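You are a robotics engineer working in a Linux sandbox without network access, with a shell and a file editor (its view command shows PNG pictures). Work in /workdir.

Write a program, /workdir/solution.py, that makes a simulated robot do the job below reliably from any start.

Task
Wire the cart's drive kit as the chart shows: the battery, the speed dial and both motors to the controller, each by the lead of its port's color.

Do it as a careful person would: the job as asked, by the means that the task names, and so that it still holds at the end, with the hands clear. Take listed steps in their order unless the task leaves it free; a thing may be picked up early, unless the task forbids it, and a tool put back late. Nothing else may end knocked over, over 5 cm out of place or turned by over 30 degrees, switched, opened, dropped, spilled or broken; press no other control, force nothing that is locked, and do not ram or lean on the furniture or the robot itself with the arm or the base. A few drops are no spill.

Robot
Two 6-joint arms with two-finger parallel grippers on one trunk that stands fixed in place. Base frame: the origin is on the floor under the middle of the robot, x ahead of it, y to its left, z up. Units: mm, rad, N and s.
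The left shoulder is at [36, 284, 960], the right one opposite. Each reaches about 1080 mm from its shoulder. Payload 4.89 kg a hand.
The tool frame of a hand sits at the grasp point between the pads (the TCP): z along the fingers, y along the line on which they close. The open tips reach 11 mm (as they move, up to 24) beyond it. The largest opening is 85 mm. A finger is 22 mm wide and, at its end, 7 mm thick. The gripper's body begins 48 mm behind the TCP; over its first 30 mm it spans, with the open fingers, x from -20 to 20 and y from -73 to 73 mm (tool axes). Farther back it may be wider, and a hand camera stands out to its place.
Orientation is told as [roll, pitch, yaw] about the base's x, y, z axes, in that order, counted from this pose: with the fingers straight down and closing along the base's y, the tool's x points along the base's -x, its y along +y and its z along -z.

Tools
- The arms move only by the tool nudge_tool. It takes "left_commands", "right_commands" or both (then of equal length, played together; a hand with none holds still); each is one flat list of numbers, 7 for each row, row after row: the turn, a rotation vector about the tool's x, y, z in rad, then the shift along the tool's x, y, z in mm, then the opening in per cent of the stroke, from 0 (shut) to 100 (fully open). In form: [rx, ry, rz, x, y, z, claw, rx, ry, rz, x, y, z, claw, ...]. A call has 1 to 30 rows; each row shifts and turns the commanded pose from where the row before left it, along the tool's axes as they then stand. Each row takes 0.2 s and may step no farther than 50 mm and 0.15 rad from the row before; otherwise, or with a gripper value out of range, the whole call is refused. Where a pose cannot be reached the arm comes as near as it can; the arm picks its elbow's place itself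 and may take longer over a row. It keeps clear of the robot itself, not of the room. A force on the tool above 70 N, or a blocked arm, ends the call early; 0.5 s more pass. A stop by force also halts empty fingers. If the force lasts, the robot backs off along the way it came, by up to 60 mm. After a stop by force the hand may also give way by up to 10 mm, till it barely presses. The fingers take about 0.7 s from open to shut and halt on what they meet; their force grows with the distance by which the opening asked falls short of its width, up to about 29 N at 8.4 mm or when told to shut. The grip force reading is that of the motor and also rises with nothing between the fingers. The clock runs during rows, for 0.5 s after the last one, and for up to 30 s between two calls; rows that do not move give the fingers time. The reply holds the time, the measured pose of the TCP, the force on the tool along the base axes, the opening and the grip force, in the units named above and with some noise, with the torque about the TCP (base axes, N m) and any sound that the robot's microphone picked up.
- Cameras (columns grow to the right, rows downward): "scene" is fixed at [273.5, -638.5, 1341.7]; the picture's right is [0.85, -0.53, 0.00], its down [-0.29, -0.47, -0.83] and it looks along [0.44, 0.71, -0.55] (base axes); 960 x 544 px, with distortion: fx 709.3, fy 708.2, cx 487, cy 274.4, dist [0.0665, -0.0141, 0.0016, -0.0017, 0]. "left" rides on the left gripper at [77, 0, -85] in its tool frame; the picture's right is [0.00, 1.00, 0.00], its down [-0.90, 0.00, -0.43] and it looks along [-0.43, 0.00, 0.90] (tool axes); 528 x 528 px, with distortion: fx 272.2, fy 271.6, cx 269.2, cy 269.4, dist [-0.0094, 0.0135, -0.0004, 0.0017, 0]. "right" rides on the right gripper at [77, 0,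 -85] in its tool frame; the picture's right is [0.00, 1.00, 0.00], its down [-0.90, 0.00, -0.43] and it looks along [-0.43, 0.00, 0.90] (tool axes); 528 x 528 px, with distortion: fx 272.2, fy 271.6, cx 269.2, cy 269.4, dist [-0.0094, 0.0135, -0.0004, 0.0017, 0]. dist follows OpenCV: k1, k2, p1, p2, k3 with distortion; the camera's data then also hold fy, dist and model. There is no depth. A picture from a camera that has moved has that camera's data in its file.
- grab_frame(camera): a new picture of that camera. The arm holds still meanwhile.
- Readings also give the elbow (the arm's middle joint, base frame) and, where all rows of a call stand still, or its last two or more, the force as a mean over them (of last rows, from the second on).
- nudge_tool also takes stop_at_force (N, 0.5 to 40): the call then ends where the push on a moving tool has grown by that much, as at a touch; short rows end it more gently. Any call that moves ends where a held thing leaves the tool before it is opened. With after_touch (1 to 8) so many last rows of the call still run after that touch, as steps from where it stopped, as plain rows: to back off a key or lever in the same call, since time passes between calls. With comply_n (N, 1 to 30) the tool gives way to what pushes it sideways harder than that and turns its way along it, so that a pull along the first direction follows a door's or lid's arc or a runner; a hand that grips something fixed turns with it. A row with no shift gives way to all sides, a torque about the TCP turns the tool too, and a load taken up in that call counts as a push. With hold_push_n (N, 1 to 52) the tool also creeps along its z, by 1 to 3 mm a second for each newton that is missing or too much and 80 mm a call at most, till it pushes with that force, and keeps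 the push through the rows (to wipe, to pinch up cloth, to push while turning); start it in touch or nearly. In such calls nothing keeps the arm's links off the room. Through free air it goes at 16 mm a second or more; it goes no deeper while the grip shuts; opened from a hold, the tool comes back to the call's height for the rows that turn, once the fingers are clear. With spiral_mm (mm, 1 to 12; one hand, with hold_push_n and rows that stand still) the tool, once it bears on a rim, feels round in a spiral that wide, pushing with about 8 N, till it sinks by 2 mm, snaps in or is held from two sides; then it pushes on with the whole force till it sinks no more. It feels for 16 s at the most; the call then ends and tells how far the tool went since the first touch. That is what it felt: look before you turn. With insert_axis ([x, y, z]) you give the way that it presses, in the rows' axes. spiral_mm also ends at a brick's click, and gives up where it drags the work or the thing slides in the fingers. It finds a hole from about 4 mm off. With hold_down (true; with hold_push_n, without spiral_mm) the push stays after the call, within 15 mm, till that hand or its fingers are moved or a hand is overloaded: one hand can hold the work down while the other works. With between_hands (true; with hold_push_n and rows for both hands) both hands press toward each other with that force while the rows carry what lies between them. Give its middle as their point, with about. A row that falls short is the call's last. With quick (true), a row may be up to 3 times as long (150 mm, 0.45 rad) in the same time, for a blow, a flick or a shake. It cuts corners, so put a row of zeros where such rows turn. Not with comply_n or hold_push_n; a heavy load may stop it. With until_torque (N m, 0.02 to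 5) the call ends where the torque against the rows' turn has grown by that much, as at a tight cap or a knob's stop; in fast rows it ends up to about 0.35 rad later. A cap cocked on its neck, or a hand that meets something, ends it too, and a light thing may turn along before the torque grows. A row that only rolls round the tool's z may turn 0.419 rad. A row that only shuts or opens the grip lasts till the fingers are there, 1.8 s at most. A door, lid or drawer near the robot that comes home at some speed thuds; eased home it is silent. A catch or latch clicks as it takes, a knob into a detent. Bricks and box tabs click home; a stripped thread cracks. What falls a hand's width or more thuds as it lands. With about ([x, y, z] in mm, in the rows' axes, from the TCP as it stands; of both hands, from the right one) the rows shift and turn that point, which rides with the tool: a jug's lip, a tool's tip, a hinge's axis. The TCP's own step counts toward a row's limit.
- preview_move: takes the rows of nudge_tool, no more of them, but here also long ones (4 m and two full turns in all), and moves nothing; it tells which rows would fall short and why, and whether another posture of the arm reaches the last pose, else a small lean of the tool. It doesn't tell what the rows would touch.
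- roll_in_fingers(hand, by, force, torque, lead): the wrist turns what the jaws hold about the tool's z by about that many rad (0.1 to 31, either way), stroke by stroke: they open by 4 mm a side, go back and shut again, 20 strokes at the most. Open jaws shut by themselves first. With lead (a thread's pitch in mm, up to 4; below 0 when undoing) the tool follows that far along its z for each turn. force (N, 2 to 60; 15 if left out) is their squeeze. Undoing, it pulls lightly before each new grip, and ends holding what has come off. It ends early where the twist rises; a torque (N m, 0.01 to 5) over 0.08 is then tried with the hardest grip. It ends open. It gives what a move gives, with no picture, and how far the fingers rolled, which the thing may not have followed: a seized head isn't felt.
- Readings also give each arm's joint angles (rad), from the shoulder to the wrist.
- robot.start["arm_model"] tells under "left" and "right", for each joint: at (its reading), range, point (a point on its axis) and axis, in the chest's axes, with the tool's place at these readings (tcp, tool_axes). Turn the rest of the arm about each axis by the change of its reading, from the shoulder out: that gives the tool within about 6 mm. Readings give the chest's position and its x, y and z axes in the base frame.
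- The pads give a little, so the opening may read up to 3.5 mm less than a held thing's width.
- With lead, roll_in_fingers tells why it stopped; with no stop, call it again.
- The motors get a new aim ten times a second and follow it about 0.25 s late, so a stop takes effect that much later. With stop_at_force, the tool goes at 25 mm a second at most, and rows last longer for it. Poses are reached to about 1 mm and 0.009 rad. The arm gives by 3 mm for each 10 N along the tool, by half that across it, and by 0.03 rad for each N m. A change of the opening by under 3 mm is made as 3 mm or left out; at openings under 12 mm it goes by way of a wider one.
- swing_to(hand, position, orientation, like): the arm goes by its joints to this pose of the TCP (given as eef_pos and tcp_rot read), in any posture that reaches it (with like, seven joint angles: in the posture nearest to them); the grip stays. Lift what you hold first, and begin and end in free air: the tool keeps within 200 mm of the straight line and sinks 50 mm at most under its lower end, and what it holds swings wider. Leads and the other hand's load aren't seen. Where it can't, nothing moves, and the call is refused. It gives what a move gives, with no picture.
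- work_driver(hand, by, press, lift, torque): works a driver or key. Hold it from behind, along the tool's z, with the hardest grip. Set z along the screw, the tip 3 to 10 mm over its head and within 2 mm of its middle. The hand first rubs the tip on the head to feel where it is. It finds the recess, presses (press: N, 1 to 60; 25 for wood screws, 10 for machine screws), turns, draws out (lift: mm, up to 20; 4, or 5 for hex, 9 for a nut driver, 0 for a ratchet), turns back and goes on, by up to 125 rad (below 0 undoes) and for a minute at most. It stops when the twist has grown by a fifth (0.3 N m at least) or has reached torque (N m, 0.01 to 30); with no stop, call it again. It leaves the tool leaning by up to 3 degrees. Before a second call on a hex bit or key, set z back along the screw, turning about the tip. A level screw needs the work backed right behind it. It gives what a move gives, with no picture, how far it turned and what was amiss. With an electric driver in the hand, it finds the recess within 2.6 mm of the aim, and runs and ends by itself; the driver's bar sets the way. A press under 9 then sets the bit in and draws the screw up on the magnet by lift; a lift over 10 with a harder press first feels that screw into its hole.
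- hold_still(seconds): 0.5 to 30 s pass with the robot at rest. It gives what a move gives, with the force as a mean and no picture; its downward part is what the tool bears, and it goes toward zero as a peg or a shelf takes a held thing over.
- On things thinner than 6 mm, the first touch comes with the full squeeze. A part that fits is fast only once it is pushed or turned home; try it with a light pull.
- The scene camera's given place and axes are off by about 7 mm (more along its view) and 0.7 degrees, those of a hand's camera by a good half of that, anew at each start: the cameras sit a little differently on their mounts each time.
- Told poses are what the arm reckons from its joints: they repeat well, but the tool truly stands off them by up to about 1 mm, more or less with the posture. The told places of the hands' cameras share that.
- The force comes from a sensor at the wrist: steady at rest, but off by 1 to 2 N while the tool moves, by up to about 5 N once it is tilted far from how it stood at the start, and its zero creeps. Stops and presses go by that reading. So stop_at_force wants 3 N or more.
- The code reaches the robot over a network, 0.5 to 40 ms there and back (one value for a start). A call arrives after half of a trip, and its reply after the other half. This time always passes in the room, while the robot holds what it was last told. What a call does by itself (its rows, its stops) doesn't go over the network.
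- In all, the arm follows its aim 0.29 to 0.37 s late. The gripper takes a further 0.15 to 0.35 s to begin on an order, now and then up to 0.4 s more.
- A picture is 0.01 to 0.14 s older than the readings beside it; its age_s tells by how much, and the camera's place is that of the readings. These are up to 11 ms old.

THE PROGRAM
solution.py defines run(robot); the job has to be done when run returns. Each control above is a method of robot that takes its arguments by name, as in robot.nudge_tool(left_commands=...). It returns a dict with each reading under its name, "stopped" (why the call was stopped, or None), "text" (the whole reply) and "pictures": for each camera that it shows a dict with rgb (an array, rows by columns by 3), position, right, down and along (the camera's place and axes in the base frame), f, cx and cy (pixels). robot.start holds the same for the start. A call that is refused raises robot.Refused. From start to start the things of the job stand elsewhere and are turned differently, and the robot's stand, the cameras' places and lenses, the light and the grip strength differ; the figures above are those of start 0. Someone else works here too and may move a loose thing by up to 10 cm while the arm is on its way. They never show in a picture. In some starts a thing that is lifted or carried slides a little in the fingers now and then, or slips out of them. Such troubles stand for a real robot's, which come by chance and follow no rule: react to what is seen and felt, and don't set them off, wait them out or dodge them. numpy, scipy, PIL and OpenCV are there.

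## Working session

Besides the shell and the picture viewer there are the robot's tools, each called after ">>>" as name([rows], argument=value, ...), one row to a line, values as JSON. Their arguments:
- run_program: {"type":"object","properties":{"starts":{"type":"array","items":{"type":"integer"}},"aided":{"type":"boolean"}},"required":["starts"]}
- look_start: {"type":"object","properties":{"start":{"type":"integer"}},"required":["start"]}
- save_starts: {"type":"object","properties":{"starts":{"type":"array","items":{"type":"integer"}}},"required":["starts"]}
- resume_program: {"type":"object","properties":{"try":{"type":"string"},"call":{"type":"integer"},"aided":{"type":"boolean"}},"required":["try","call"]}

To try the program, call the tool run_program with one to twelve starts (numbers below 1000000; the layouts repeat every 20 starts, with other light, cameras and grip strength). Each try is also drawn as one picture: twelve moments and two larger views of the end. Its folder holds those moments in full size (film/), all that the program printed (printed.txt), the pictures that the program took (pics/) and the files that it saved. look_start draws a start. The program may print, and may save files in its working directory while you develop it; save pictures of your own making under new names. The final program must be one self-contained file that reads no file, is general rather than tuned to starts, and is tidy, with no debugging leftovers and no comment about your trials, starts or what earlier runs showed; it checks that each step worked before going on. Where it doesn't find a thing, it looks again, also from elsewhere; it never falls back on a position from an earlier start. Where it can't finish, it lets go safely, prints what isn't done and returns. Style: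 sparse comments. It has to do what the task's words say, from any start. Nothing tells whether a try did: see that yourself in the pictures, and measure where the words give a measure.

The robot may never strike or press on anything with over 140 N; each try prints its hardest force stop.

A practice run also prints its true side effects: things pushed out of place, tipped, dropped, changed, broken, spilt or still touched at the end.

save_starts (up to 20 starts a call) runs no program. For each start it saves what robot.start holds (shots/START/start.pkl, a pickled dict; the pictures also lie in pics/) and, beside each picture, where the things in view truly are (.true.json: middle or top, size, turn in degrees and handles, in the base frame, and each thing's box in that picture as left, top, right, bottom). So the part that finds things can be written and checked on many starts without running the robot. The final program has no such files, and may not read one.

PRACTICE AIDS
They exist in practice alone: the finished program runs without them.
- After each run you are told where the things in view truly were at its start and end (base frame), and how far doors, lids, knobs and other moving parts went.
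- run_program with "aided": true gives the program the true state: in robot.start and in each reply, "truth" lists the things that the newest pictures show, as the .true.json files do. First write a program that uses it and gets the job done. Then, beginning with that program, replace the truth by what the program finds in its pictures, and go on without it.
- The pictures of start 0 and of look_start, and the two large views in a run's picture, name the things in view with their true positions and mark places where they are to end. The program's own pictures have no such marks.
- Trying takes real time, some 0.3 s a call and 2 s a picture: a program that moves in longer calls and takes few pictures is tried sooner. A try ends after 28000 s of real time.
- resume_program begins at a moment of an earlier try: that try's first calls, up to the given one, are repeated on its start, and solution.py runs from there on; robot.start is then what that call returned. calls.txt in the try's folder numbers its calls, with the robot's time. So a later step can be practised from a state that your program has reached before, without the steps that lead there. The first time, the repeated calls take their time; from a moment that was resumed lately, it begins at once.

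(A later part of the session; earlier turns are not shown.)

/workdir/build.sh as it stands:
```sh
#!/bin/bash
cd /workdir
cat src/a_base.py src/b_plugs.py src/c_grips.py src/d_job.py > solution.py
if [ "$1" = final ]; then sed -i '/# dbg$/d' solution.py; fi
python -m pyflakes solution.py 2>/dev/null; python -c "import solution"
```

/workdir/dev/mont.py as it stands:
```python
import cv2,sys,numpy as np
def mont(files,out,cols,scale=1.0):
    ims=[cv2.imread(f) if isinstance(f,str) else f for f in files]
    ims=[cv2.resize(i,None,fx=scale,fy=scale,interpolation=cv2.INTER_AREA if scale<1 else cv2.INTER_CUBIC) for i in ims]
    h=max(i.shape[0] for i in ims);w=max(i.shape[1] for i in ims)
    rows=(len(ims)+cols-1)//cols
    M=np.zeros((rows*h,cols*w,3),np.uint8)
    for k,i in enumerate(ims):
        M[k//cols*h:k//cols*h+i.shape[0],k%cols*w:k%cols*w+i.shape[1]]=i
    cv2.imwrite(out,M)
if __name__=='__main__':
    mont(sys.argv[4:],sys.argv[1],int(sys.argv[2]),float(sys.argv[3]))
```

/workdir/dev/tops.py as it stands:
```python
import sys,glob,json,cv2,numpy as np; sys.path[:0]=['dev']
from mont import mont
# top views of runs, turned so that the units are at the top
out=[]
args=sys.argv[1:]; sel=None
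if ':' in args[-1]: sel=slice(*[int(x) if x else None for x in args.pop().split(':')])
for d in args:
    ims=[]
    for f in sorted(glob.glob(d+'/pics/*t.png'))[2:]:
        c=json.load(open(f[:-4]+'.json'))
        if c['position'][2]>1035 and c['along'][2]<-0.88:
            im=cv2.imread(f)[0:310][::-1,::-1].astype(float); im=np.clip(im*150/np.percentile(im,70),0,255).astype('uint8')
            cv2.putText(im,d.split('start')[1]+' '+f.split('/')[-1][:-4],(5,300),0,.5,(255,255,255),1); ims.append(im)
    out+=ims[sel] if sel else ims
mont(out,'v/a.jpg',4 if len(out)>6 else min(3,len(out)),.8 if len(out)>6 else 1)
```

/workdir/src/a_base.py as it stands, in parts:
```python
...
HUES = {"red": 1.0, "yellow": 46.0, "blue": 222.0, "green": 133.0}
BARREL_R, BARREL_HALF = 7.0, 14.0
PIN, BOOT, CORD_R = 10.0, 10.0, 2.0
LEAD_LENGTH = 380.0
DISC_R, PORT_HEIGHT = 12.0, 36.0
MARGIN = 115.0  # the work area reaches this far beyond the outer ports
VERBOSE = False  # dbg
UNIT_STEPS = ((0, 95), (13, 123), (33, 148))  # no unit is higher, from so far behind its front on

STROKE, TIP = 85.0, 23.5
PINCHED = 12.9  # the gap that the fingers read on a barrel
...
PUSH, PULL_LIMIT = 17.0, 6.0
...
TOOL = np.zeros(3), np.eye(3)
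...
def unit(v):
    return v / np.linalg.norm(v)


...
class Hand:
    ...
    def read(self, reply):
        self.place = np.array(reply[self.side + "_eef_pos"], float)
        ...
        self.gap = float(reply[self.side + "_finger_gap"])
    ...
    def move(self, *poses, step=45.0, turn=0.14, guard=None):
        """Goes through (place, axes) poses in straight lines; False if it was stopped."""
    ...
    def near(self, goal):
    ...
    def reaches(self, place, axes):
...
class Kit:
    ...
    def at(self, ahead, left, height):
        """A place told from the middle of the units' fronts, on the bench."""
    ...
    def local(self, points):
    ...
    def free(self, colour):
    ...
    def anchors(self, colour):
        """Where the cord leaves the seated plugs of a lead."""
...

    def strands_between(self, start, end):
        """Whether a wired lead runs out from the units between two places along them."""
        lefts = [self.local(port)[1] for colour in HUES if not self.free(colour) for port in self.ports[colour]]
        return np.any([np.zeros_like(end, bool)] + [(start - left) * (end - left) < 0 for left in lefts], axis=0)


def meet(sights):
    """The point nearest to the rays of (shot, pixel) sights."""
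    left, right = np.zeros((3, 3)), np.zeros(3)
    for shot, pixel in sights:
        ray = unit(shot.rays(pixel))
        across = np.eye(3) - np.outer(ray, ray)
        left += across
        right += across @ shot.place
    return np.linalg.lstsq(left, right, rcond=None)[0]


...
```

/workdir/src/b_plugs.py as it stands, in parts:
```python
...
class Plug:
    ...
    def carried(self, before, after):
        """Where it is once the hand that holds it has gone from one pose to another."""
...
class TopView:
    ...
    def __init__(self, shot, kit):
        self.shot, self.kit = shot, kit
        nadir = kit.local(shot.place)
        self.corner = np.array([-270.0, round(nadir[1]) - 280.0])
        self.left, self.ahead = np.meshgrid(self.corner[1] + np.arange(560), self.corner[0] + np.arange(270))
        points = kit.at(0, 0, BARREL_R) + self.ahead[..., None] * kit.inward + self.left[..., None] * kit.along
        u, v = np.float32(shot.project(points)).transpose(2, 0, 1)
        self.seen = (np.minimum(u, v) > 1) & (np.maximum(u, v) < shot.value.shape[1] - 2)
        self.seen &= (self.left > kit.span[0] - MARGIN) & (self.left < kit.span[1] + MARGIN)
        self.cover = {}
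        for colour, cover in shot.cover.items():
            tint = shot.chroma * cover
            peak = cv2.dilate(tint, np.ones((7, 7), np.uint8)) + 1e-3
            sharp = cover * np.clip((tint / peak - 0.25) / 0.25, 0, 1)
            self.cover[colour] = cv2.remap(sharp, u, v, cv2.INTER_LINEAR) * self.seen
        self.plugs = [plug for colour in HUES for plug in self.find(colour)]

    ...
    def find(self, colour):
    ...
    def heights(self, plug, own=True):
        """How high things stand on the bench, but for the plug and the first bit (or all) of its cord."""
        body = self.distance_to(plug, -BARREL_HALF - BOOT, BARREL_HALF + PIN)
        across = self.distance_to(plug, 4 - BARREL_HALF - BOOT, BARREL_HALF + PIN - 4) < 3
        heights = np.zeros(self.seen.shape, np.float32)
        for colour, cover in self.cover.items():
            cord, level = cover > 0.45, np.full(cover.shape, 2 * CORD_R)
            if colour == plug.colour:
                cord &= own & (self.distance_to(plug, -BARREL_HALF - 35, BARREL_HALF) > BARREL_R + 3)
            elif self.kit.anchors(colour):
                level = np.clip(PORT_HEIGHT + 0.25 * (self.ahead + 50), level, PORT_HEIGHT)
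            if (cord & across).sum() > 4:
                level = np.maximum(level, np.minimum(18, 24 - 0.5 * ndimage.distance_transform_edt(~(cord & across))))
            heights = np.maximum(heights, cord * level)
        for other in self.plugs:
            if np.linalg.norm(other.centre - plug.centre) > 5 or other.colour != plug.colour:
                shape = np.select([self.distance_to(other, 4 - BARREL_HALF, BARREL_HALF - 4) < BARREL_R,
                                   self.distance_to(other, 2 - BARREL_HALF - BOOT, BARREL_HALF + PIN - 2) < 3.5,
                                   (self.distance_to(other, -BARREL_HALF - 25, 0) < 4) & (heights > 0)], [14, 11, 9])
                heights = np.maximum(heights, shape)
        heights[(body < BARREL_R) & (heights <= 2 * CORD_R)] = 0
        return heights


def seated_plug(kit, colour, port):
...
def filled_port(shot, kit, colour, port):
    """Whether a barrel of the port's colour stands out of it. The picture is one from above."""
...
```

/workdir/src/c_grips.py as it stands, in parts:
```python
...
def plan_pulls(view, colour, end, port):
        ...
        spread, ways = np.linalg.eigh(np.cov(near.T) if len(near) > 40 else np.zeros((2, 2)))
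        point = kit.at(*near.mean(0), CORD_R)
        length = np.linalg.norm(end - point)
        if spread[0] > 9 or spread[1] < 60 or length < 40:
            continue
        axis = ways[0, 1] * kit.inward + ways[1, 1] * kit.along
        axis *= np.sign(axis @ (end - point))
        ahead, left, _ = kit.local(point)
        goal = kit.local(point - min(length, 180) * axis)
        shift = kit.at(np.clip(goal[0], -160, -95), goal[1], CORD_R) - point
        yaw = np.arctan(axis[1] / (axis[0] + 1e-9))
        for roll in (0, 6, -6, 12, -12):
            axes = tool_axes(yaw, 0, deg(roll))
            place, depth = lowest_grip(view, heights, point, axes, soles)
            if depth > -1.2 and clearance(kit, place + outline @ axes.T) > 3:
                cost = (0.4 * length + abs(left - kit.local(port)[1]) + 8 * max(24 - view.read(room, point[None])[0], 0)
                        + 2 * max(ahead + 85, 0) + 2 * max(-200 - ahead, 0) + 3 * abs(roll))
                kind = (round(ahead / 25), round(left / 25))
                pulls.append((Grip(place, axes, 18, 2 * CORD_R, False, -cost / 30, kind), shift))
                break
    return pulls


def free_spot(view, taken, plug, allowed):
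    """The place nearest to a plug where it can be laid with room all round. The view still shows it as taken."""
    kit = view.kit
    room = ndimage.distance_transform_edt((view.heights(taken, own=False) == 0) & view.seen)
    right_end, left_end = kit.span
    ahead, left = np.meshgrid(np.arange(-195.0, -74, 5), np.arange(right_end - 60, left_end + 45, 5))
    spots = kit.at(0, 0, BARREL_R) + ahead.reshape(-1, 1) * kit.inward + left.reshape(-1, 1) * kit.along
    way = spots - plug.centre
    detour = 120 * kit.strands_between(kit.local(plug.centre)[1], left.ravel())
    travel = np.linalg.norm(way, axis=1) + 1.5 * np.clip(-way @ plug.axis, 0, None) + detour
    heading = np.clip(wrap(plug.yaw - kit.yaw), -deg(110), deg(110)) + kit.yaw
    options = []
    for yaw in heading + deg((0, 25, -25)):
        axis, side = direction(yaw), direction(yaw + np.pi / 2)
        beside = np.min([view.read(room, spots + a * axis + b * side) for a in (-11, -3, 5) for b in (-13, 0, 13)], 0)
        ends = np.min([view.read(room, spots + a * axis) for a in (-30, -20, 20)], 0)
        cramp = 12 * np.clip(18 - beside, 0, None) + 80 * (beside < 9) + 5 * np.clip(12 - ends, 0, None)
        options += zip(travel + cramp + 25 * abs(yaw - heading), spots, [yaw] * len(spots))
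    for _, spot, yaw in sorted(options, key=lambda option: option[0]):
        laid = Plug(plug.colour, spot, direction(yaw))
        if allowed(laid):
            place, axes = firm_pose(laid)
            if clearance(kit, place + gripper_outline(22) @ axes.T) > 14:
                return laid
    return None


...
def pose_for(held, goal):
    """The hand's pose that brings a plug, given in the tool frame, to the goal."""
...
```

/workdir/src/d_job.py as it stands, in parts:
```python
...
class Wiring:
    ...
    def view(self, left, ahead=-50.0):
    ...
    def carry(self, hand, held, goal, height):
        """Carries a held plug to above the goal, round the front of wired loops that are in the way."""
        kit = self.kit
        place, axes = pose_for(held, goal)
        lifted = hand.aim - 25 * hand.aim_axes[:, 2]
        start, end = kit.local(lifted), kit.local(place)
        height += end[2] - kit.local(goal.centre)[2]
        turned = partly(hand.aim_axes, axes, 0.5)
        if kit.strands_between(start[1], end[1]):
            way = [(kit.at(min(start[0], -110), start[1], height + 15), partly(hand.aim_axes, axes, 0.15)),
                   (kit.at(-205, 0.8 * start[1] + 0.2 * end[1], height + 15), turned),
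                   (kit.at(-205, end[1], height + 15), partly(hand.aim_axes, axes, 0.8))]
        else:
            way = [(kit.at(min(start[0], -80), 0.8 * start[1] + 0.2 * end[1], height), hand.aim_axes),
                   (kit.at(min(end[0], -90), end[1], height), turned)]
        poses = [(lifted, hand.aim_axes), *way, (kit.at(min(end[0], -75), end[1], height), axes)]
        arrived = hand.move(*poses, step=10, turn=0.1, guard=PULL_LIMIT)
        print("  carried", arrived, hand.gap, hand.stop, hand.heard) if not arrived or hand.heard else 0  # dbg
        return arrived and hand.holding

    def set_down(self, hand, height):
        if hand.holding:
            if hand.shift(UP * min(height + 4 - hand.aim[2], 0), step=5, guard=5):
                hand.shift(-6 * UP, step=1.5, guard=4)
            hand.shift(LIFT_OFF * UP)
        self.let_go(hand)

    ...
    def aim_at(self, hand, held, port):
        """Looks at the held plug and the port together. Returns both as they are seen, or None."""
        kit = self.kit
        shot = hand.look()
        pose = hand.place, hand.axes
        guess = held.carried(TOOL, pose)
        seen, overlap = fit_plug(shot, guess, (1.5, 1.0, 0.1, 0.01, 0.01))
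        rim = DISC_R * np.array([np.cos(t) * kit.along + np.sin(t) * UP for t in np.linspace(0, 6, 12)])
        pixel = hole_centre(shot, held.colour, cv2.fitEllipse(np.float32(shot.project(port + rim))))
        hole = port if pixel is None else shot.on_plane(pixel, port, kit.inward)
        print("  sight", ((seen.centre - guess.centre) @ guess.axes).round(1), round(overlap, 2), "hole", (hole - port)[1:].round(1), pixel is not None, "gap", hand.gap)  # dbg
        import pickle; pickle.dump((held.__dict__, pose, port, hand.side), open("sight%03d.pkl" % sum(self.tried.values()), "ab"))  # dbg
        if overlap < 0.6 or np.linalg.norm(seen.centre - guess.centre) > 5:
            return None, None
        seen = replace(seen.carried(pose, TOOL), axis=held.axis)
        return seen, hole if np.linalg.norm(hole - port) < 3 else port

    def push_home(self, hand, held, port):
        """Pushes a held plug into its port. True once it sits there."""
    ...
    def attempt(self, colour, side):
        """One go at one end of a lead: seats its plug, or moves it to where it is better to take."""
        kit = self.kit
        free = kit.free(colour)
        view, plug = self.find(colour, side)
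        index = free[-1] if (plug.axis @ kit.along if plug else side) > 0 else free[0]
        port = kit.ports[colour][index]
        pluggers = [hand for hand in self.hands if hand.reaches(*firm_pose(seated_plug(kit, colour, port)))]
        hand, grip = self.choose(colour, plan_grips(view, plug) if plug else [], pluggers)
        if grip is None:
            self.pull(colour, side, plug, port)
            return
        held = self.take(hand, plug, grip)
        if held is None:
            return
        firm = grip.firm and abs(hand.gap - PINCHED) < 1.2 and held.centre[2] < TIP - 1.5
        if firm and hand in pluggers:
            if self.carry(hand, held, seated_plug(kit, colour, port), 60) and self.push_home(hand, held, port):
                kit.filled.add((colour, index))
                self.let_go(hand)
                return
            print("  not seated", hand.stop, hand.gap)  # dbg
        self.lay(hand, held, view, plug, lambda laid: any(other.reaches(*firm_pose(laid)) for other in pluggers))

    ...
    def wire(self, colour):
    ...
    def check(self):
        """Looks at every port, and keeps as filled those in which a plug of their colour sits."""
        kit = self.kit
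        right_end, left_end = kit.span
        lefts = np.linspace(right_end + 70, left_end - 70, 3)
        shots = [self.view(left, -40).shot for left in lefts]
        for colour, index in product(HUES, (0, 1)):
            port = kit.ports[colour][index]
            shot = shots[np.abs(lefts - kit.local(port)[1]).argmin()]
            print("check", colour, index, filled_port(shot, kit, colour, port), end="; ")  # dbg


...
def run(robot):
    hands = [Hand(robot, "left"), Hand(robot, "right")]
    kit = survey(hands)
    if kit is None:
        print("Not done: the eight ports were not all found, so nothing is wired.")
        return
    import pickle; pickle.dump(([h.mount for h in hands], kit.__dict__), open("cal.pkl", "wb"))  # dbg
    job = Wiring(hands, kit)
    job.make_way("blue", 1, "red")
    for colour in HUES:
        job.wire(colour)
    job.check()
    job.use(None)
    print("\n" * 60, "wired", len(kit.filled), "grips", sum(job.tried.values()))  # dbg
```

View /workdir/v/a.jpg

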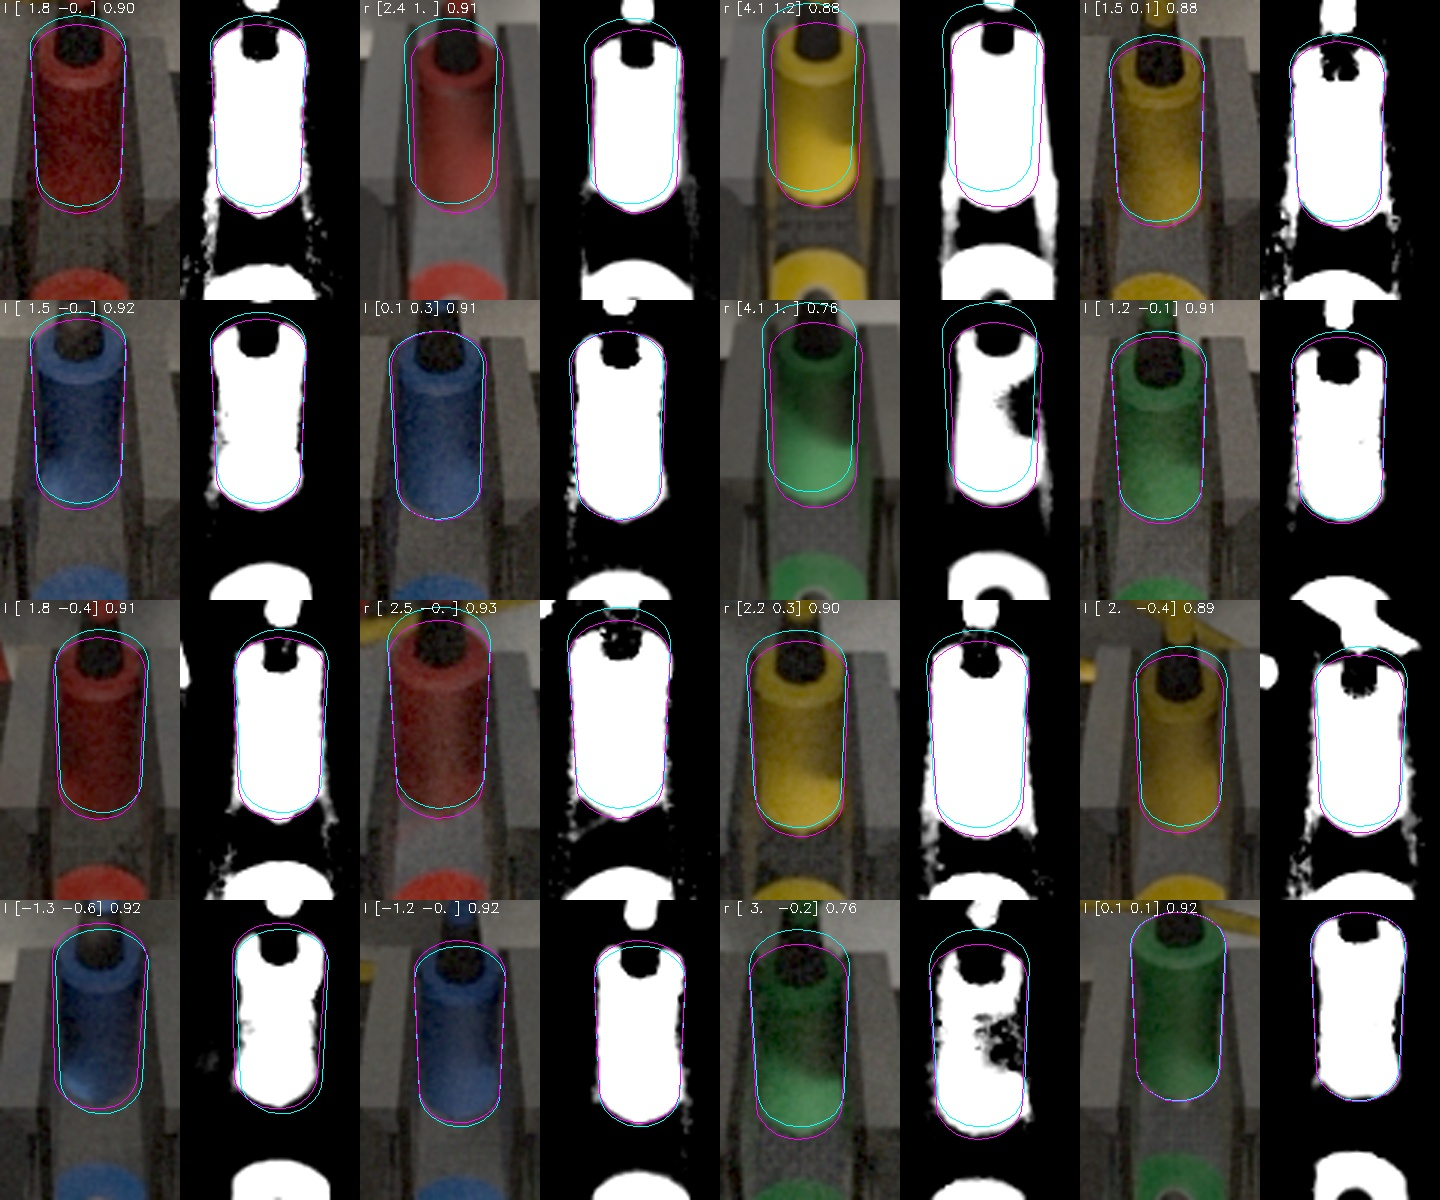

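```bash
cd /workdir && python - <<'E'
s=open('src/a_base.py').read()
s=s.replace('VERBOSE = False  # dbg\n','VERBOSE = False  # dbg\nimport functools, builtins  # dbg\nprint = functools.partial(builtins.print, file=open("log.txt", "a"), flush=True)  # dbg\n')
a=s.index('    def strands_between'); b=s.index('def meet(')
s=s[:a]+'''    def loop(self, colour):
        """Where a wired lead lies: its right and left end, and how far it reaches out from the units."""
        right, left = (self.local(port)[1] for port in self.ports[colour])
        return right, left, 2 * BARREL_HALF + BOOT + 0.43 * np.sqrt(max(LEAD_LENGTH ** 2 - (left - right) ** 2, 0))

    def loops(self, ahead=0.0):
        """The wired leads that reach out about this far."""
        loops = [self.loop(colour) for colour in HUES if not self.free(colour)]
        return [loop for loop in loops if loop[2] + 15 > -ahead]

    def strands_between(self, start, end):
        """Whether wired leads run out from the units between two places, given as (ahead, left)."""
        crossed = np.zeros(np.shape(end[1]), bool)
        for right, left, depth in self.loops():
            for strand in (right, left):
                crossed |= ((start[1] - strand) * (end[1] - strand) < 0) & (depth + 15 > -np.maximum(start[0], end[0]))
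        return crossed


'''+s[b:]
open('src/a_base.py','w').write(s)

s=open('src/b_plugs.py').read()
s=s.replace('''            elif self.kit.anchors(colour):
                level = np.clip(PORT_HEIGHT + 0.25 * (self.ahead + 50), level, PORT_HEIGHT)
''','')
s=s.replace("self.plugs = [plug for colour in HUES for plug in self.find(colour)]","self.plugs = [plug for colour in HUES if kit.free(colour) for plug in self.find(colour)]")
open('src/b_plugs.py','w').write(s)

s=open('src/c_grips.py').read()
s=s.replace('''    detour = 120 * kit.strands_between(kit.local(plug.centre)[1], left.ravel())
''','''    wired = sum((view.cover[colour] for colour in HUES if not kit.free(colour)), np.zeros(room.shape))
    path = plug.centre + np.linspace(0.1, 1, 25)[:, None, None] * way
    crossing = view.read(cv2.dilate(wired, np.ones((7, 7), np.uint8)), path).max(0) > 0.45
    detour = 130 * (crossing | kit.strands_between(kit.local(plug.centre), (ahead.ravel(), left.ravel())))
''')
s=s.replace('''        goal = kit.local(point - min(length, 180) * axis)
        shift = kit.at(np.clip(goal[0], -160, -95), goal[1], CORD_R) - point
''','''        goal = kit.local(point - min(length, 180) * axis)
        shift = kit.at(np.clip(goal[0], -160, -95), goal[1], CORD_R) - point
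        for anchor in kit.anchors(colour):
            slack = max(LEAD_LENGTH - length - 50, np.linalg.norm(point - anchor))
            shift *= max(share for share in np.linspace(0, 1, 21)
                         if np.linalg.norm(point + share * shift - anchor) <= slack)
''')
s=s.replace('''+ 2 * max(ahead + 85, 0) + 2 * max(-200 - ahead, 0) + 3 * abs(roll))''','''+ 2 * max(ahead + 85, 0) + 2 * max(-200 - ahead, 0) + 3 * abs(roll)
                        + max(length - np.linalg.norm(shift), 0))''')
open('src/c_grips.py','w').write(s)

s=open('src/d_job.py').read()
s=s.replace("if kit.strands_between(start[1], end[1]):","if kit.strands_between(start, end):")
s=s.replace('''    def set_down(self''','''    def draw_through(self, hand, held, side):
        """Pulls a lead by its first end till the other end has come out from under the wired loops."""
        kit = self.kit
        plug = held.carried(TOOL, (hand.place, hand.axes))
        ahead, left, _ = kit.local(plug.centre)
        far_port = max(-side * kit.local(port)[1] for port in kit.ports[held.colour])
        edges = [min(-side * right, -side * left) for right, left, _ in kit.loops(ahead)]
        edges = [edge for edge in edges if edge > far_port]
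        if not edges or side * plug.axis @ kit.along < 0.5:
            return True
        stop = side * (LEAD_LENGTH + 2 * (BARREL_HALF + BOOT) + 50 - min(edges))
        heading = side * kit.along
        way = [kit.at(min(ahead, -120), left + 0.3 * (stop - left), 35), kit.at(min(ahead, -120), stop, 35)]
        poses = [pose_for(held, Plug(held.colour, place, heading)) for place in way]
        back = Plug(held.colour, kit.at(min(ahead, -120) + 15, stop - side * 50, 125), unit(heading + kit.inward))
        if not hand.reaches(*poses[-1]):
            return True
        print("  through", round(left), round(stop))  # dbg
        hand.move((hand.aim - 25 * hand.aim_axes[:, 2], hand.aim_axes), *poses, step=10, turn=0.1, guard=PULL_LIMIT)
        print("  stopped", hand.stop, kit.local(hand.place).round()) if hand.stop else 0  # dbg
        if hand.holding and hand.near(poses[-1][0]):
            hand.move(pose_for(held, back), step=10, turn=0.1, guard=PULL_LIMIT)
        return hand.holding

    def set_down(self''')
s=s.replace('''            way = [(kit.at(min(start[0], -80), 0.8 * start[1] + 0.2 * end[1], height), hand.aim_axes),
''','''            way = [(kit.at(min(start[0], -80), 0.6 * start[1] + 0.4 * end[1], max(height, start[2] - 25)), hand.aim_axes),
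''')
s=s.replace('''            if self.carry(hand, held, seated_plug(kit, colour, port), 60) and self.push_home(hand, held, port):
''','''            if ((len(free) == 1 or self.draw_through(hand, held, 2 * index - 1))
                    and self.carry(hand, held, seated_plug(kit, colour, port), 60) and self.push_home(hand, held, port)):
''')
s=s.replace("np.linalg.norm(seen.centre - guess.centre) > 5:","np.linalg.norm(seen.centre - guess.centre) > 7:")
s=s.replace('''            print("check", colour, index, filled_port(shot, kit, colour, port), end="; ")  # dbg
''','''            if filled_port(shot, kit, colour, port):
                kit.filled.add((colour, index))
            else:
                print("check: empty", colour, index)  # dbg
                kit.filled.discard((colour, index))
''')
s=s.replace('''    for colour in HUES:
        job.wire(colour)
    job.check()
''','''    for _ in range(3):
        for colour in HUES:
            job.wire(colour)
        job.check()
        if len(kit.filled) == 2 * len(HUES):
            break
''')
s=s.replace('''    print("\\n" * 60, "wired", len(kit.filled), "grips", sum(job.tried.values()))  # dbg''','''    builtins.print("wired", len(kit.filled), "grips", sum(job.tried.values()))  # dbg''')
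open('src/d_job.py','w').write(s)
E
./build.sh; rm -f log.txt
```

```text
(no output)
```

>>> run_program(starts=[2,18,14,16,7,9])

```text
start 2: the program ran to its end; ended at 479 s after 235 calls; force stops 0; side effects: none; picture: runs/011_start2/film.png
truly, at the start (base frame, mm): red lead middle [726.0, -11.0, 743.0]; red plug middle [731.0, 201.0, 746.0], turned 179.0 degrees; red plug middle [727.0, -222.0, 746.0], turned -1.0 degrees; yellow lead middle [765.0, -184.0, 743.0]; yellow plug middle [769.0, 29.0, 746.0], turned 179.0 degrees; yellow plug middle [772.0, -395.0, 746.0], turned 0.0 degrees; blue lead middle [788.0, -101.0, 743.0]; blue plug middle [783.0, 111.0, 747.0], turned 0.0 degrees; blue plug middle [787.0, -313.0, 747.0], turned 1.0 degrees; green lead middle [655.0, -119.0, 743.0]; green plug middle [671.0, 92.0, 746.0], turned -5.0 degrees; green plug middle [635.0, -330.0, 746.0], turned 175.0 degrees; new bag bracket middle [760.0, 285.0, 765.0], turned -6.0 degrees; star knob middle [675.0, 360.0, 749.0], turned -90.0 degrees
truly, at the end (base frame, mm): red lead middle [716.0, -8.0, 757.0]; red plug middle [826.0, 55.0, 776.0], turned 89.0 degrees; red plug middle [826.0, -47.0, 776.0], turned 90.0 degrees; yellow lead middle [721.0, -191.0, 756.0]; yellow plug middle [826.0, -91.0, 776.0], turned -90.0 degrees; yellow plug middle [825.0, -260.0, 776.0], turned 92.0 degrees; blue lead middle [748.0, 14.0, 760.0]; blue plug middle [826.0, 165.0, 776.0], turned 90.0 degrees; blue plug middle [825.0, -135.0, 777.0], turned 84.0 degrees; green lead middle [720.0, -279.0, 759.0]; green plug middle [825.0, -179.0, 776.0], turned -89.0 degrees; green plug middle [826.0, -365.0, 776.0], turned -91.0 degrees;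 star knob middle [675.0, 420.0, 749.0], turned -90.0 degrees; star knob middle [675.0, 360.0, 749.0], turned -90.0 degrees; clamp plate middle [675.0, 525.0, 744.0], turned -90.0 degrees; new bag bracket middle [760.0, 285.0, 765.0], turned -6.0 degrees
wired 8 grips 9

start 18: the program ran to its end; ended at 619 s after 308 calls; force stops 0; side effects: none; picture: runs/011_start18/film.png
truly, at the start (base frame, mm): red lead middle [752.0, 97.0, 744.0]; red plug middle [755.0, 309.0, 746.0], turned -180.0 degrees; red plug middle [759.0, -114.0, 747.0], turned -2.0 degrees; yellow lead middle [746.0, -76.0, 744.0]; yellow plug middle [716.0, 130.0, 747.0], turned -153.0 degrees; yellow plug middle [749.0, -287.0, 746.0], turned -1.0 degrees; blue lead middle [699.0, 34.0, 743.0]; blue plug middle [678.0, 245.0, 747.0], turned 6.0 degrees; blue plug middle [720.0, -177.0, 747.0], turned 6.0 degrees; green lead middle [603.0, -13.0, 743.0]; green plug middle [603.0, 199.0, 746.0], turned -1.0 degrees; green plug middle [599.0, -225.0, 746.0], turned 179.0 degrees; new bag bracket middle [710.0, 385.0, 765.0], turned -6.0 degrees; star knob middle [625.0, 460.0, 749.0], turned -90.0 degrees; star knob middle [625.0, 520.0, 749.0], turned -90.0 degrees; cracked bag bracket middle [840.0, 575.0, 765.0], turned -90.0 degrees
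truly, at the end (base frame, mm): red lead middle [742.0, 73.0, 754.0]; red plug middle [776.0, 155.0, 776.0], turned 89.0 degrees; red plug middle [775.0, 53.0, 776.0], turned -91.0 degrees; yellow lead middle [670.0, -83.0, 756.0]; yellow plug middle [776.0, 9.0, 776.0], turned 89.0 degrees; yellow plug middle [776.0, -160.0, 776.0], turned 90.0 degrees; blue lead middle [697.0, 114.0, 756.0]; blue plug middle [776.0, 265.0, 775.0], turned -84.0 degrees; blue plug middle [775.0, -35.0, 776.0], turned -90.0 degrees; green lead middle [670.0, -180.0, 758.0]; green plug middle [775.0, -79.0, 775.0], turned -86.0 degrees; green plug middle [776.0, -265.0, 776.0], turned -91.0 degrees; star knob middle [625.0, 460.0, 749.0], turned -90.0 degrees; new bag bracket middle [710.0, 385.0, 765.0], turned -6.0 degrees; cracked bag bracket middle [840.0, 575.0, 765.0], turned -90.0 degrees; bag rest leaflet middle [1009.0, 585.0, 873.0], turned -90.0 degrees
wired 8 grips 14

start 14: the program ran to its end; ended at 641 s after 329 calls; force stops 0; side effects: none; picture: runs/011_start14/film.png
truly, at the start (base frame, mm): red lead middle [702.0, -87.0, 743.0]; red plug middle [744.0, 119.0, 746.0], turned 156.0 degrees; red plug middle [710.0, -297.0, 746.0], turned 5.0 degrees; yellow lead middle [659.0, 57.0, 743.0]; yellow plug middle [665.0, 269.0, 747.0], turned -2.0 degrees; yellow plug middle [655.0, -154.0, 747.0], turned -1.0 degrees; blue lead middle [748.0, 39.0, 743.0]; blue plug middle [744.0, 251.0, 747.0], turned -179.0 degrees; blue plug middle [750.0, -172.0, 747.0], turned 2.0 degrees; green lead middle [677.0, -6.0, 744.0]; green plug middle [637.0, 199.0, 746.0], turned 16.0 degrees; green plug middle [687.0, -217.0, 746.0], turned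 -176.0 degrees; new bag bracket middle [710.0, 385.0, 765.0], turned -6.0 degrees; star knob middle [625.0, 460.0, 749.0], turned -90.0 degrees
truly, at the end (base frame, mm): red lead middle [665.0, 91.0, 757.0]; red plug middle [775.0, 155.0, 776.0], turned 88.0 degrees; red plug middle [775.0, 53.0, 776.0], turned 92.0 degrees; yellow lead middle [669.0, -88.0, 758.0]; yellow plug middle [775.0, 8.0, 776.0], turned -87.0 degrees; yellow plug middle [776.0, -160.0, 776.0], turned 91.0 degrees; blue lead middle [699.0, 114.0, 754.0]; blue plug middle [774.0, 264.0, 776.0], turned 89.0 degrees; blue plug middle [776.0, -35.0, 776.0], turned 89.0 degrees; green lead middle [672.0, -182.0, 759.0]; green plug middle [776.0, -80.0, 776.0], turned 92.0 degrees; green plug middle [776.0, -265.0, 776.0], turned 90.0 degrees; star knob middle [625.0, 460.0, 749.0], turned -90.0 degrees; new bag bracket middle [710.0, 385.0, 765.0], turned -6.0 degrees; cracked bag bracket middle [840.0, 575.0, 765.0], turned -90.0 degrees; bag rest leaflet middle [1009.0, 585.0, 873.0], turned -90.0 degrees
wired 8 grips 15

start 16: the program ran to its end; ended at 1036 s after 547 calls; force stops 0; side effects: none; picture: runs/011_start16/film.png
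truly, at the start (base frame, mm): red lead middle [671.0, 84.0, 744.0]; red plug middle [661.0, 292.0, 746.0], turned 8.0 degrees; red plug middle [679.0, -125.0, 747.0], turned -166.0 degrees; yellow lead middle [655.0, -76.0, 743.0]; yellow plug middle [648.0, 135.0, 746.0], turned -174.0 degrees; yellow plug middle [666.0, -288.0, 746.0], turned 4.0 degrees; blue lead middle [759.0, 90.0, 743.0]; blue plug middle [762.0, 302.0, 747.0], turned 0.0 degrees; blue plug middle [758.0, -122.0, 747.0], turned 0.0 degrees; green lead middle [625.0, -7.0, 743.0]; green plug middle [630.0, 204.0, 746.0], turned -2.0 degrees; green plug middle [616.0, -219.0, 746.0], turned 178.0 degrees; new bag bracket middle [710.0, 385.0, 765.0], turned -6.0 degrees; star knob middle [625.0, 460.0, 749.0], turned -90.0 degrees
truly, at the end (base frame, mm): red lead middle [673.0, 81.0, 759.0]; red plug middle [774.0, 154.0, 776.0], turned -88.0 degrees; red plug middle [776.0, 53.0, 776.0], turned -87.0 degrees; yellow lead middle [674.0, -99.0, 757.0]; yellow plug middle [774.0, 8.0, 775.0], turned -57.0 degrees; yellow plug middle [775.0, -160.0, 777.0], turned 85.0 degrees; blue lead middle [697.0, 121.0, 759.0]; blue plug middle [775.0, 264.0, 776.0], turned 89.0 degrees; blue plug middle [776.0, -35.0, 776.0], turned 90.0 degrees; green lead middle [671.0, -180.0, 758.0]; green plug middle [776.0, -79.0, 776.0], turned -90.0 degrees; green plug middle [776.0, -265.0, 776.0], turned -90.0 degrees; star knob middle [625.0, 460.0, 749.0], turned -90.0 degrees; new bag bracket middle [710.0, 385.0, 765.0], turned -6.0 degrees; star knob middle [625.0, 520.0, 749.0], turned -90.0 degrees; clamp plate middle [625.0, 625.0, 744.0], turned -90.0 degrees
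wired 8 grips 29

start 7: the program ran to its end; ended at 492 s after 233 calls; force stops 0; side effects: none; picture: runs/011_start7/film.png
truly, at the start (base frame, mm): red lead middle [696.0, 58.0, 743.0]; red plug middle [699.0, 270.0, 746.0], turned 180.0 degrees; red plug middle [697.0, -153.0, 746.0], turned 0.0 degrees; yellow lead middle [651.0, 39.0, 743.0]; yellow plug middle [665.0, 250.0, 747.0], turned 175.0 degrees; yellow plug middle [638.0, -172.0, 747.0], turned -4.0 degrees; blue lead middle [745.0, -53.0, 743.0]; blue plug middle [744.0, 159.0, 747.0], turned 0.0 degrees; blue plug middle [746.0, -265.0, 747.0], turned 0.0 degrees; green lead middle [583.0, -4.0, 743.0]; green plug middle [577.0, 208.0, 746.0], turned 1.0 degrees; green plug middle [584.0, -216.0, 746.0], turned -179.0 degrees; new bag bracket middle [710.0, 385.0, 765.0], turned -6.0 degrees; star knob middle [625.0, 460.0, 749.0], turned -90.0 degrees
truly, at the end (base frame, mm): red lead middle [680.0, 69.0, 757.0]; red plug middle [775.0, 155.0, 776.0], turned 88.0 degrees; red plug middle [776.0, 53.0, 776.0], turned 90.0 degrees; yellow lead middle [669.0, -86.0, 757.0]; yellow plug middle [776.0, 9.0, 776.0], turned -89.0 degrees; yellow plug middle [776.0, -160.0, 776.0], turned 91.0 degrees; blue lead middle [697.0, 115.0, 760.0]; blue plug middle [776.0, 265.0, 776.0], turned 90.0 degrees; blue plug middle [776.0, -35.0, 776.0], turned 90.0 degrees; green lead middle [671.0, -180.0, 758.0]; green plug middle [776.0, -79.0, 775.0], turned -86.0 degrees; green plug middle [776.0, -265.0, 776.0], turned -90.0 degrees; star knob middle [625.0, 460.0, 749.0], turned -90.0 degrees; new bag bracket middle [710.0, 385.0, 765.0], turned -6.0 degrees; cracked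 bag bracket middle [840.0, 575.0, 765.0], turned -90.0 degrees; bag rest leaflet middle [1009.0, 585.0, 873.0], turned -90.0 degrees
wired 8 grips 9

start 9: the program ran to its end; ended at 566 s after 281 calls; force stops 0; side effects: none; picture: runs/011_start9/film.png
truly, at the start (base frame, mm): red lead middle [762.0, 30.0, 744.0]; red plug middle [804.0, 238.0, 746.0], turned 169.0 degrees; red plug middle [724.0, -178.0, 746.0], turned -11.0 degrees; yellow lead middle [693.0, -35.0, 743.0]; yellow plug middle [706.0, 177.0, 747.0], turned 176.0 degrees; yellow plug middle [681.0, -246.0, 747.0], turned -3.0 degrees; blue lead middle [765.0, -62.0, 743.0]; blue plug middle [773.0, 149.0, 747.0], turned 7.0 degrees; blue plug middle [758.0, -274.0, 747.0], turned -2.0 degrees; green lead middle [658.0, -91.0, 743.0]; green plug middle [671.0, 120.0, 746.0], turned -4.0 degrees; green plug middle [642.0, -303.0, 746.0], turned 176.0 degrees; star knob middle [675.0, 410.0, 749.0], turned -90.0 degrees; new bag bracket middle [760.0, 335.0, 765.0], turned -6.0 degrees
truly, at the end (base frame, mm): red lead middle [716.0, 43.0, 757.0]; red plug middle [826.0, 105.0, 776.0], turned 90.0 degrees; red plug middle [826.0, 3.0, 776.0], turned 90.0 degrees; yellow lead middle [720.0, -138.0, 757.0]; yellow plug middle [825.0, -41.0, 776.0], turned -90.0 degrees; yellow plug middle [826.0, -210.0, 776.0], turned 91.0 degrees; blue lead middle [749.0, 65.0, 756.0]; blue plug middle [826.0, 215.0, 776.0], turned 90.0 degrees; blue plug middle [824.0, -85.0, 776.0], turned 88.0 degrees; green lead middle [721.0, -230.0, 759.0]; green plug middle [826.0, -129.0, 776.0], turned -93.0 degrees; green plug middle [826.0, -315.0, 776.0], turned -91.0 degrees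; star knob middle [675.0, 410.0, 749.0], turned -90.0 degrees; new bag bracket middle [760.0, 335.0, 765.0], turned -6.0 degrees; cracked bag bracket middle [890.0, 525.0, 765.0], turned -90.0 degrees
wired 8 grips 12
```

```bash
cd /workdir; cut -c1-150 runs/011_start16/log.txt | grep -v sight | sed 's/heard://; s/array//' | head -120; python dev/tops.py runs/011_start16 0:32
```

```text
view left 170 [('r', -129, 301, 98), ('y', -142, 143, 96), ('b', -28, 311, 90), ('b', -31, -114, -90), ('g', -160, 213, 88)]
view left 311 [('r', -128, 302, 98), ('y', -141, 144, 96), ('b', -27, 311, 90), ('g', -159, 213, 89)]
view left 170 [('r', -129, 300, 98), ('y', -142, 142, 96), ('b', -28, 310, 89), ('b', -31, -117, 91), ('g', -159, 212, 88)]
view left 300 [('r', -129, 302, 98), ('y', -141, 143, 96), ('b', -27, 311, 90), ('g', -159, 213, 88)]
  red left grip (-3, 10, 0, False) 22 True 7.7
  hover [-1.5  0.4 -0. ] 0.4 0.94  touch True past -0.4  gap 13.3 [-0.2 -0.6  0.4]
  push left False off [-0.5 -0.   0.9] ['', 'snap'] [ 7.3 -0.7  0. ] 12.9
view right -138 [('r', -106, -121, -73), ('y', -124, -281, -86), ('b', -31, -114, -91), ('g', -173, -211, -92)]
  red right grip (-7, 10, 0, False) 22 True 7.3
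  hover [-1.1  1.6 -0. ] -0.4 0.95  touch True past -1.0  gap 12.9 [-0.2  0.4  0.4]
  lay (([-105., -123.,    7.]), -74)
view right -138 [('r', -107, -126, -69), ('y', -123, -282, -86), ('b', -31, -115, -90), ('g', -173, -212, -92)]
  red right grip (1, 10, 0, False) 22 True 7.3
  hover [-1.6  1.9 -0. ] 0.1 0.94  touch True past -1.1  gap 12.9 [0.  0.5 0.6]
  push right False off [-7.4  0.   1.3] [] [-0.9 -0.7  1.9] 12.9
  push right True off [-1.5  0.4  2.7] [] [-1.   0.2 -0.4] 12.9
view right -170 [('y', -125, -282, -86), ('b', -31, -115, -90), ('g', -174, -212, -92)]
  yellow right grip (-3, 10, 0, False) 22 True 7.7
  hover [-2.9  3.  -0. ] 2.1 0.89  touch True past -1.0  gap 12.9 [-0.4  0.   0.3]
  through -279 -418
  push right False off [2.2 0.  0.1] ['', 'snap'] [-1.6 -0.5  1.3] 13.3
view left 148 [('y', -109, 45, 48), ('b', -28, 309, 89), ('b', -32, -115, -90), ('g', -160, 211, 88)]
  yellow left grip (-7, 10, -5, False) 22 True 5.6
  hover [ 1.4  0.8 -0. ] 0.3 0.95  touch True past 0.2  gap 13.6 [ 0.8 -0.2  0.5]
  lay (([-125.,   57.,    7.]), 48)
view left 148 [('y', -125, 58, 55), ('b', -27, 311, 90), ('b', -31, -114, -90), ('g', -160, 213, 89)]
  yellow left grip (-7, 10, -5, False) 22 True 5.3
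  hover [ 0.8  0.5 -0. ] -0.5 0.95  touch True past 0.5  gap 13.9 [ 0.5 -0.1  1.5]
  lay (([-190.,   57.,    7.]), 54)
view left 148 [('y', -192, 58, 55), ('b', -27, 311, 89), ('b', -31, -113, -89), ('g', -159, 213, 89)]
  yellow left grip (1, 10, 0, False) 22 True 7.3
  hover [0.1 0.7 0. ] 0.5 0.95  touch True past -0.1  gap 13.9 [ 0.1 -0.5  0. ]
  push left False off [ 0.9  0.2 -0.2] ['', 'snap'] [-1.  -0.1 -0.4] 13.9
view left 170 [('b', -28, 311, 89), ('b', -32, -113, -92), ('g', -160, 213, 88)]
view left 311 [('b', -27, 311, 90), ('g', -159, 213, 89)]
  blue left grip (-3, 0, -25, False) 19 False 1.5
  hover [-1.6  0.4 -0. ] -0.0 0.95  touch True past 0.9  gap 12.9 [ 1.3 -0.7  0.8]
  lay (([-85., 312.,   7.]), 89)
view left 170 [('b', -86, 316, 94), ('b', -27, -104, -96), ('g', -160, 213, 88)]
view left 316 [('b', -86, 316, 94), ('g', -159, 213, 89)]
  blue left grip (-3, 10, 0, False) 22 True 7.7
  hover [-1.1  0.6 -0. ] 0.4 0.95  touch True past -0.1  gap 13.3 [ 0.3 -0.9  0.3]
  push left False off [ 1.5 -0.5  0.1] ['', 'snap'] [ 6.9 -0.4 -1. ] 12.9
view left -29 [('b', -12, -76, -89), ('g', -174, -212, -92), ('g', -161, 214, 89)]
  no grip
view right -52 [('b', -11, -74, -87), ('g', -173, -210, -92)]
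  blue right grip (-2, 3) 18 False -9.3
  touch True past -1.1  gap 1.7 [-0.3  0.2  0.9]
  pulled [-61.  79.  26.] [-77. 144.   0.] False stopped in row 17 (right hand): the force on the tool changed by as much as was asked; the commanded 
view right -29 [('b', -18, 52, -37), ('g', -174, -213, -91), ('g', -159, 216, -92)]
  blue right grip (-27.0, 10, 10, False) 14 False 2.0
  hover [0.3 2.  0. ] 0.4 0.95  touch True past -1.2  gap 0.0 [-2.8  1.1  6.2]
  not taken
view right -29 [('b', -18, 52, -38), ('g', -174, -213, -92)]
  blue right grip (-27.0, 10, 5, False) 14 False 1.6
  hover [ 0.7  2.  -0. ] -0.3 0.95  touch True past -1.5  gap 7.1 [-0.9  0.2  0.7]
  lay (([-75., -28.,   7.]), -39)
  carried False 0.0 stopped in row 21 (right hand): the held thing left the tool; the commanded pose is now the measured one 
view right -29 [('b', -171, 29, -55), ('g', -173, -213, -92), ('g', -159, 216, -94)]
  blue right grip (-7, 10, 0, False) 19 True 6.1
  hover [2.6 1.8 0. ] -0.5 0.95  touch True past -1.7  gap 13.3 [-0.3  0.5  0.7]
  lay (([-120.,   57.,    7.]), -55)
view right -29 [('b', -121, 57, -51), ('g', -174, -212, -92), ('g', -159, 217, -93)]
  blue right grip (1, 10, 0, False) 22 True 7.3
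  hover [-0.1  1.9 -0. ] 0.2 0.94  touch True past -1.3  gap 12.9 [0.2 0.4 1.1]
  push right False off [2.1 0.3 0.6] ['', 'snap'] [-0.8 -0.2  0.7] 12.9
view right -170 [('g', -174, -216, -89)]
  green right grip (-3, 10, 0, False) 22 True 7.7
  hover [-2.5  2.3 -0. ] -1.1 0.93  touch True past -0.8  gap 12.9 [-0.2  0.5  0.7]
  through -213 -418
  push right False off [ 2.5 -0.5  0.7] ['', 'snap'] [-1.1  0.2  0.7] 12.9
view left 42 []
view right -158 []
view right -200 [('g', -135, 6, 81)]
view right 6 []
view left 290 []
  no grip
view right -72 []
  green right grip (-6, -3) 18 False -2.0
  touch True past -1.4  gap 3.1 [ 0.5 -0.3  0.6]
  pulled [-150.  -71.   24.] [ -10. -129.    0.] False stopped in row 14 (right hand): the force on the tool changed by as much as was asked; the comm
view left 42 [('g', -140, -87, 34)]
  green left grip (-7, 10, 0, False) 22 True 7.3
  hover [ 0.1 -0.4 -0. ] 0.2 0.95  touch True past 0.1  gap 12.9 [ 0.8  0.  -0.1]
  push left False off [ 1.3 -0.2  0.4] ['', 'snap'] [-0.2  0.1 -0.1] 12.9
view right -188 []
view right 7 []
view left 201 []
check: empty red 0
check: empty yellow 0
view right -138 [('r', -27, -41, 0), ('y', -163, -215, -60)]
  red right grip (-27.0, 10, 0, False) 14 False 4.1
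  hover [ 0.5 -0.3 -0. ] -0.4 0.94  touch True past -17.0  not taken
view right -138 [('r', -27, -43, 0), ('y', -164, -216, -59)]
  red right grip (-27.0, 0, -5, False) 14 False 3.3
  hover [-0.8  0.2 -0. ] 0.4 0.94  touch True past -20.5  not taken
view right -138 [('r', -27, -43, 0), ('y', -164, -216, -60)]
  red right grip (-3, 10, -5, False) 19 False 3.4
  hover [-1.7  0.4 -0. ] -2.0 0.92  touch True past -29.5  not taken
view right -138 [('r', -27, -43, -1), ('y', -164, -216, -60)]
  red right grip (-27.0, 10, -5, False) 14 False 3.2
  hover [0.8 0.1 0. ] -2.7 0.95  touch True past -2.0  gap 0.0 [-2.4  0.7  6.7]
  not taken
view right -138 [('r', -25, -41, -7), ('y', -164, -216, -60)]
  red right grip (-7, 10, -5, False) 22 False 0.8
  hover [-0.5  0.4  0. ] -0.2 0.93  touch True past -10.6  not taken
view right -138 [('r', -25, -41, -7), ('y', -163, -215, -60)]
  red right grip (-27.0, 0, 0, False) 14 False 0.7
  hover [-0.4  0.3  0. ] 2.1 0.95  touch True past 0.9  gap 7.1 [0.3 0.  1.5]
  lay (([-80., -43.,   7.]), 20)
  carried True 7.1 None  pop
 pop

view right -138 [('r', -79, -53, -9), ('y', -164, -215, -60)]
  red right grip (-3, 10, 0, False) 22 True 7.7
  hover [-1.5  0.3 -0. ] 0.9 0.95  touch True past -1.2  gap 12.9 [0.  0.3 1.4]
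  carried True 12.9 None  pop
 pop

  push right False off [2.5 0.3 0.1] ['', 'snap'] [-16.9  -1.7   1.2] 12.9
```

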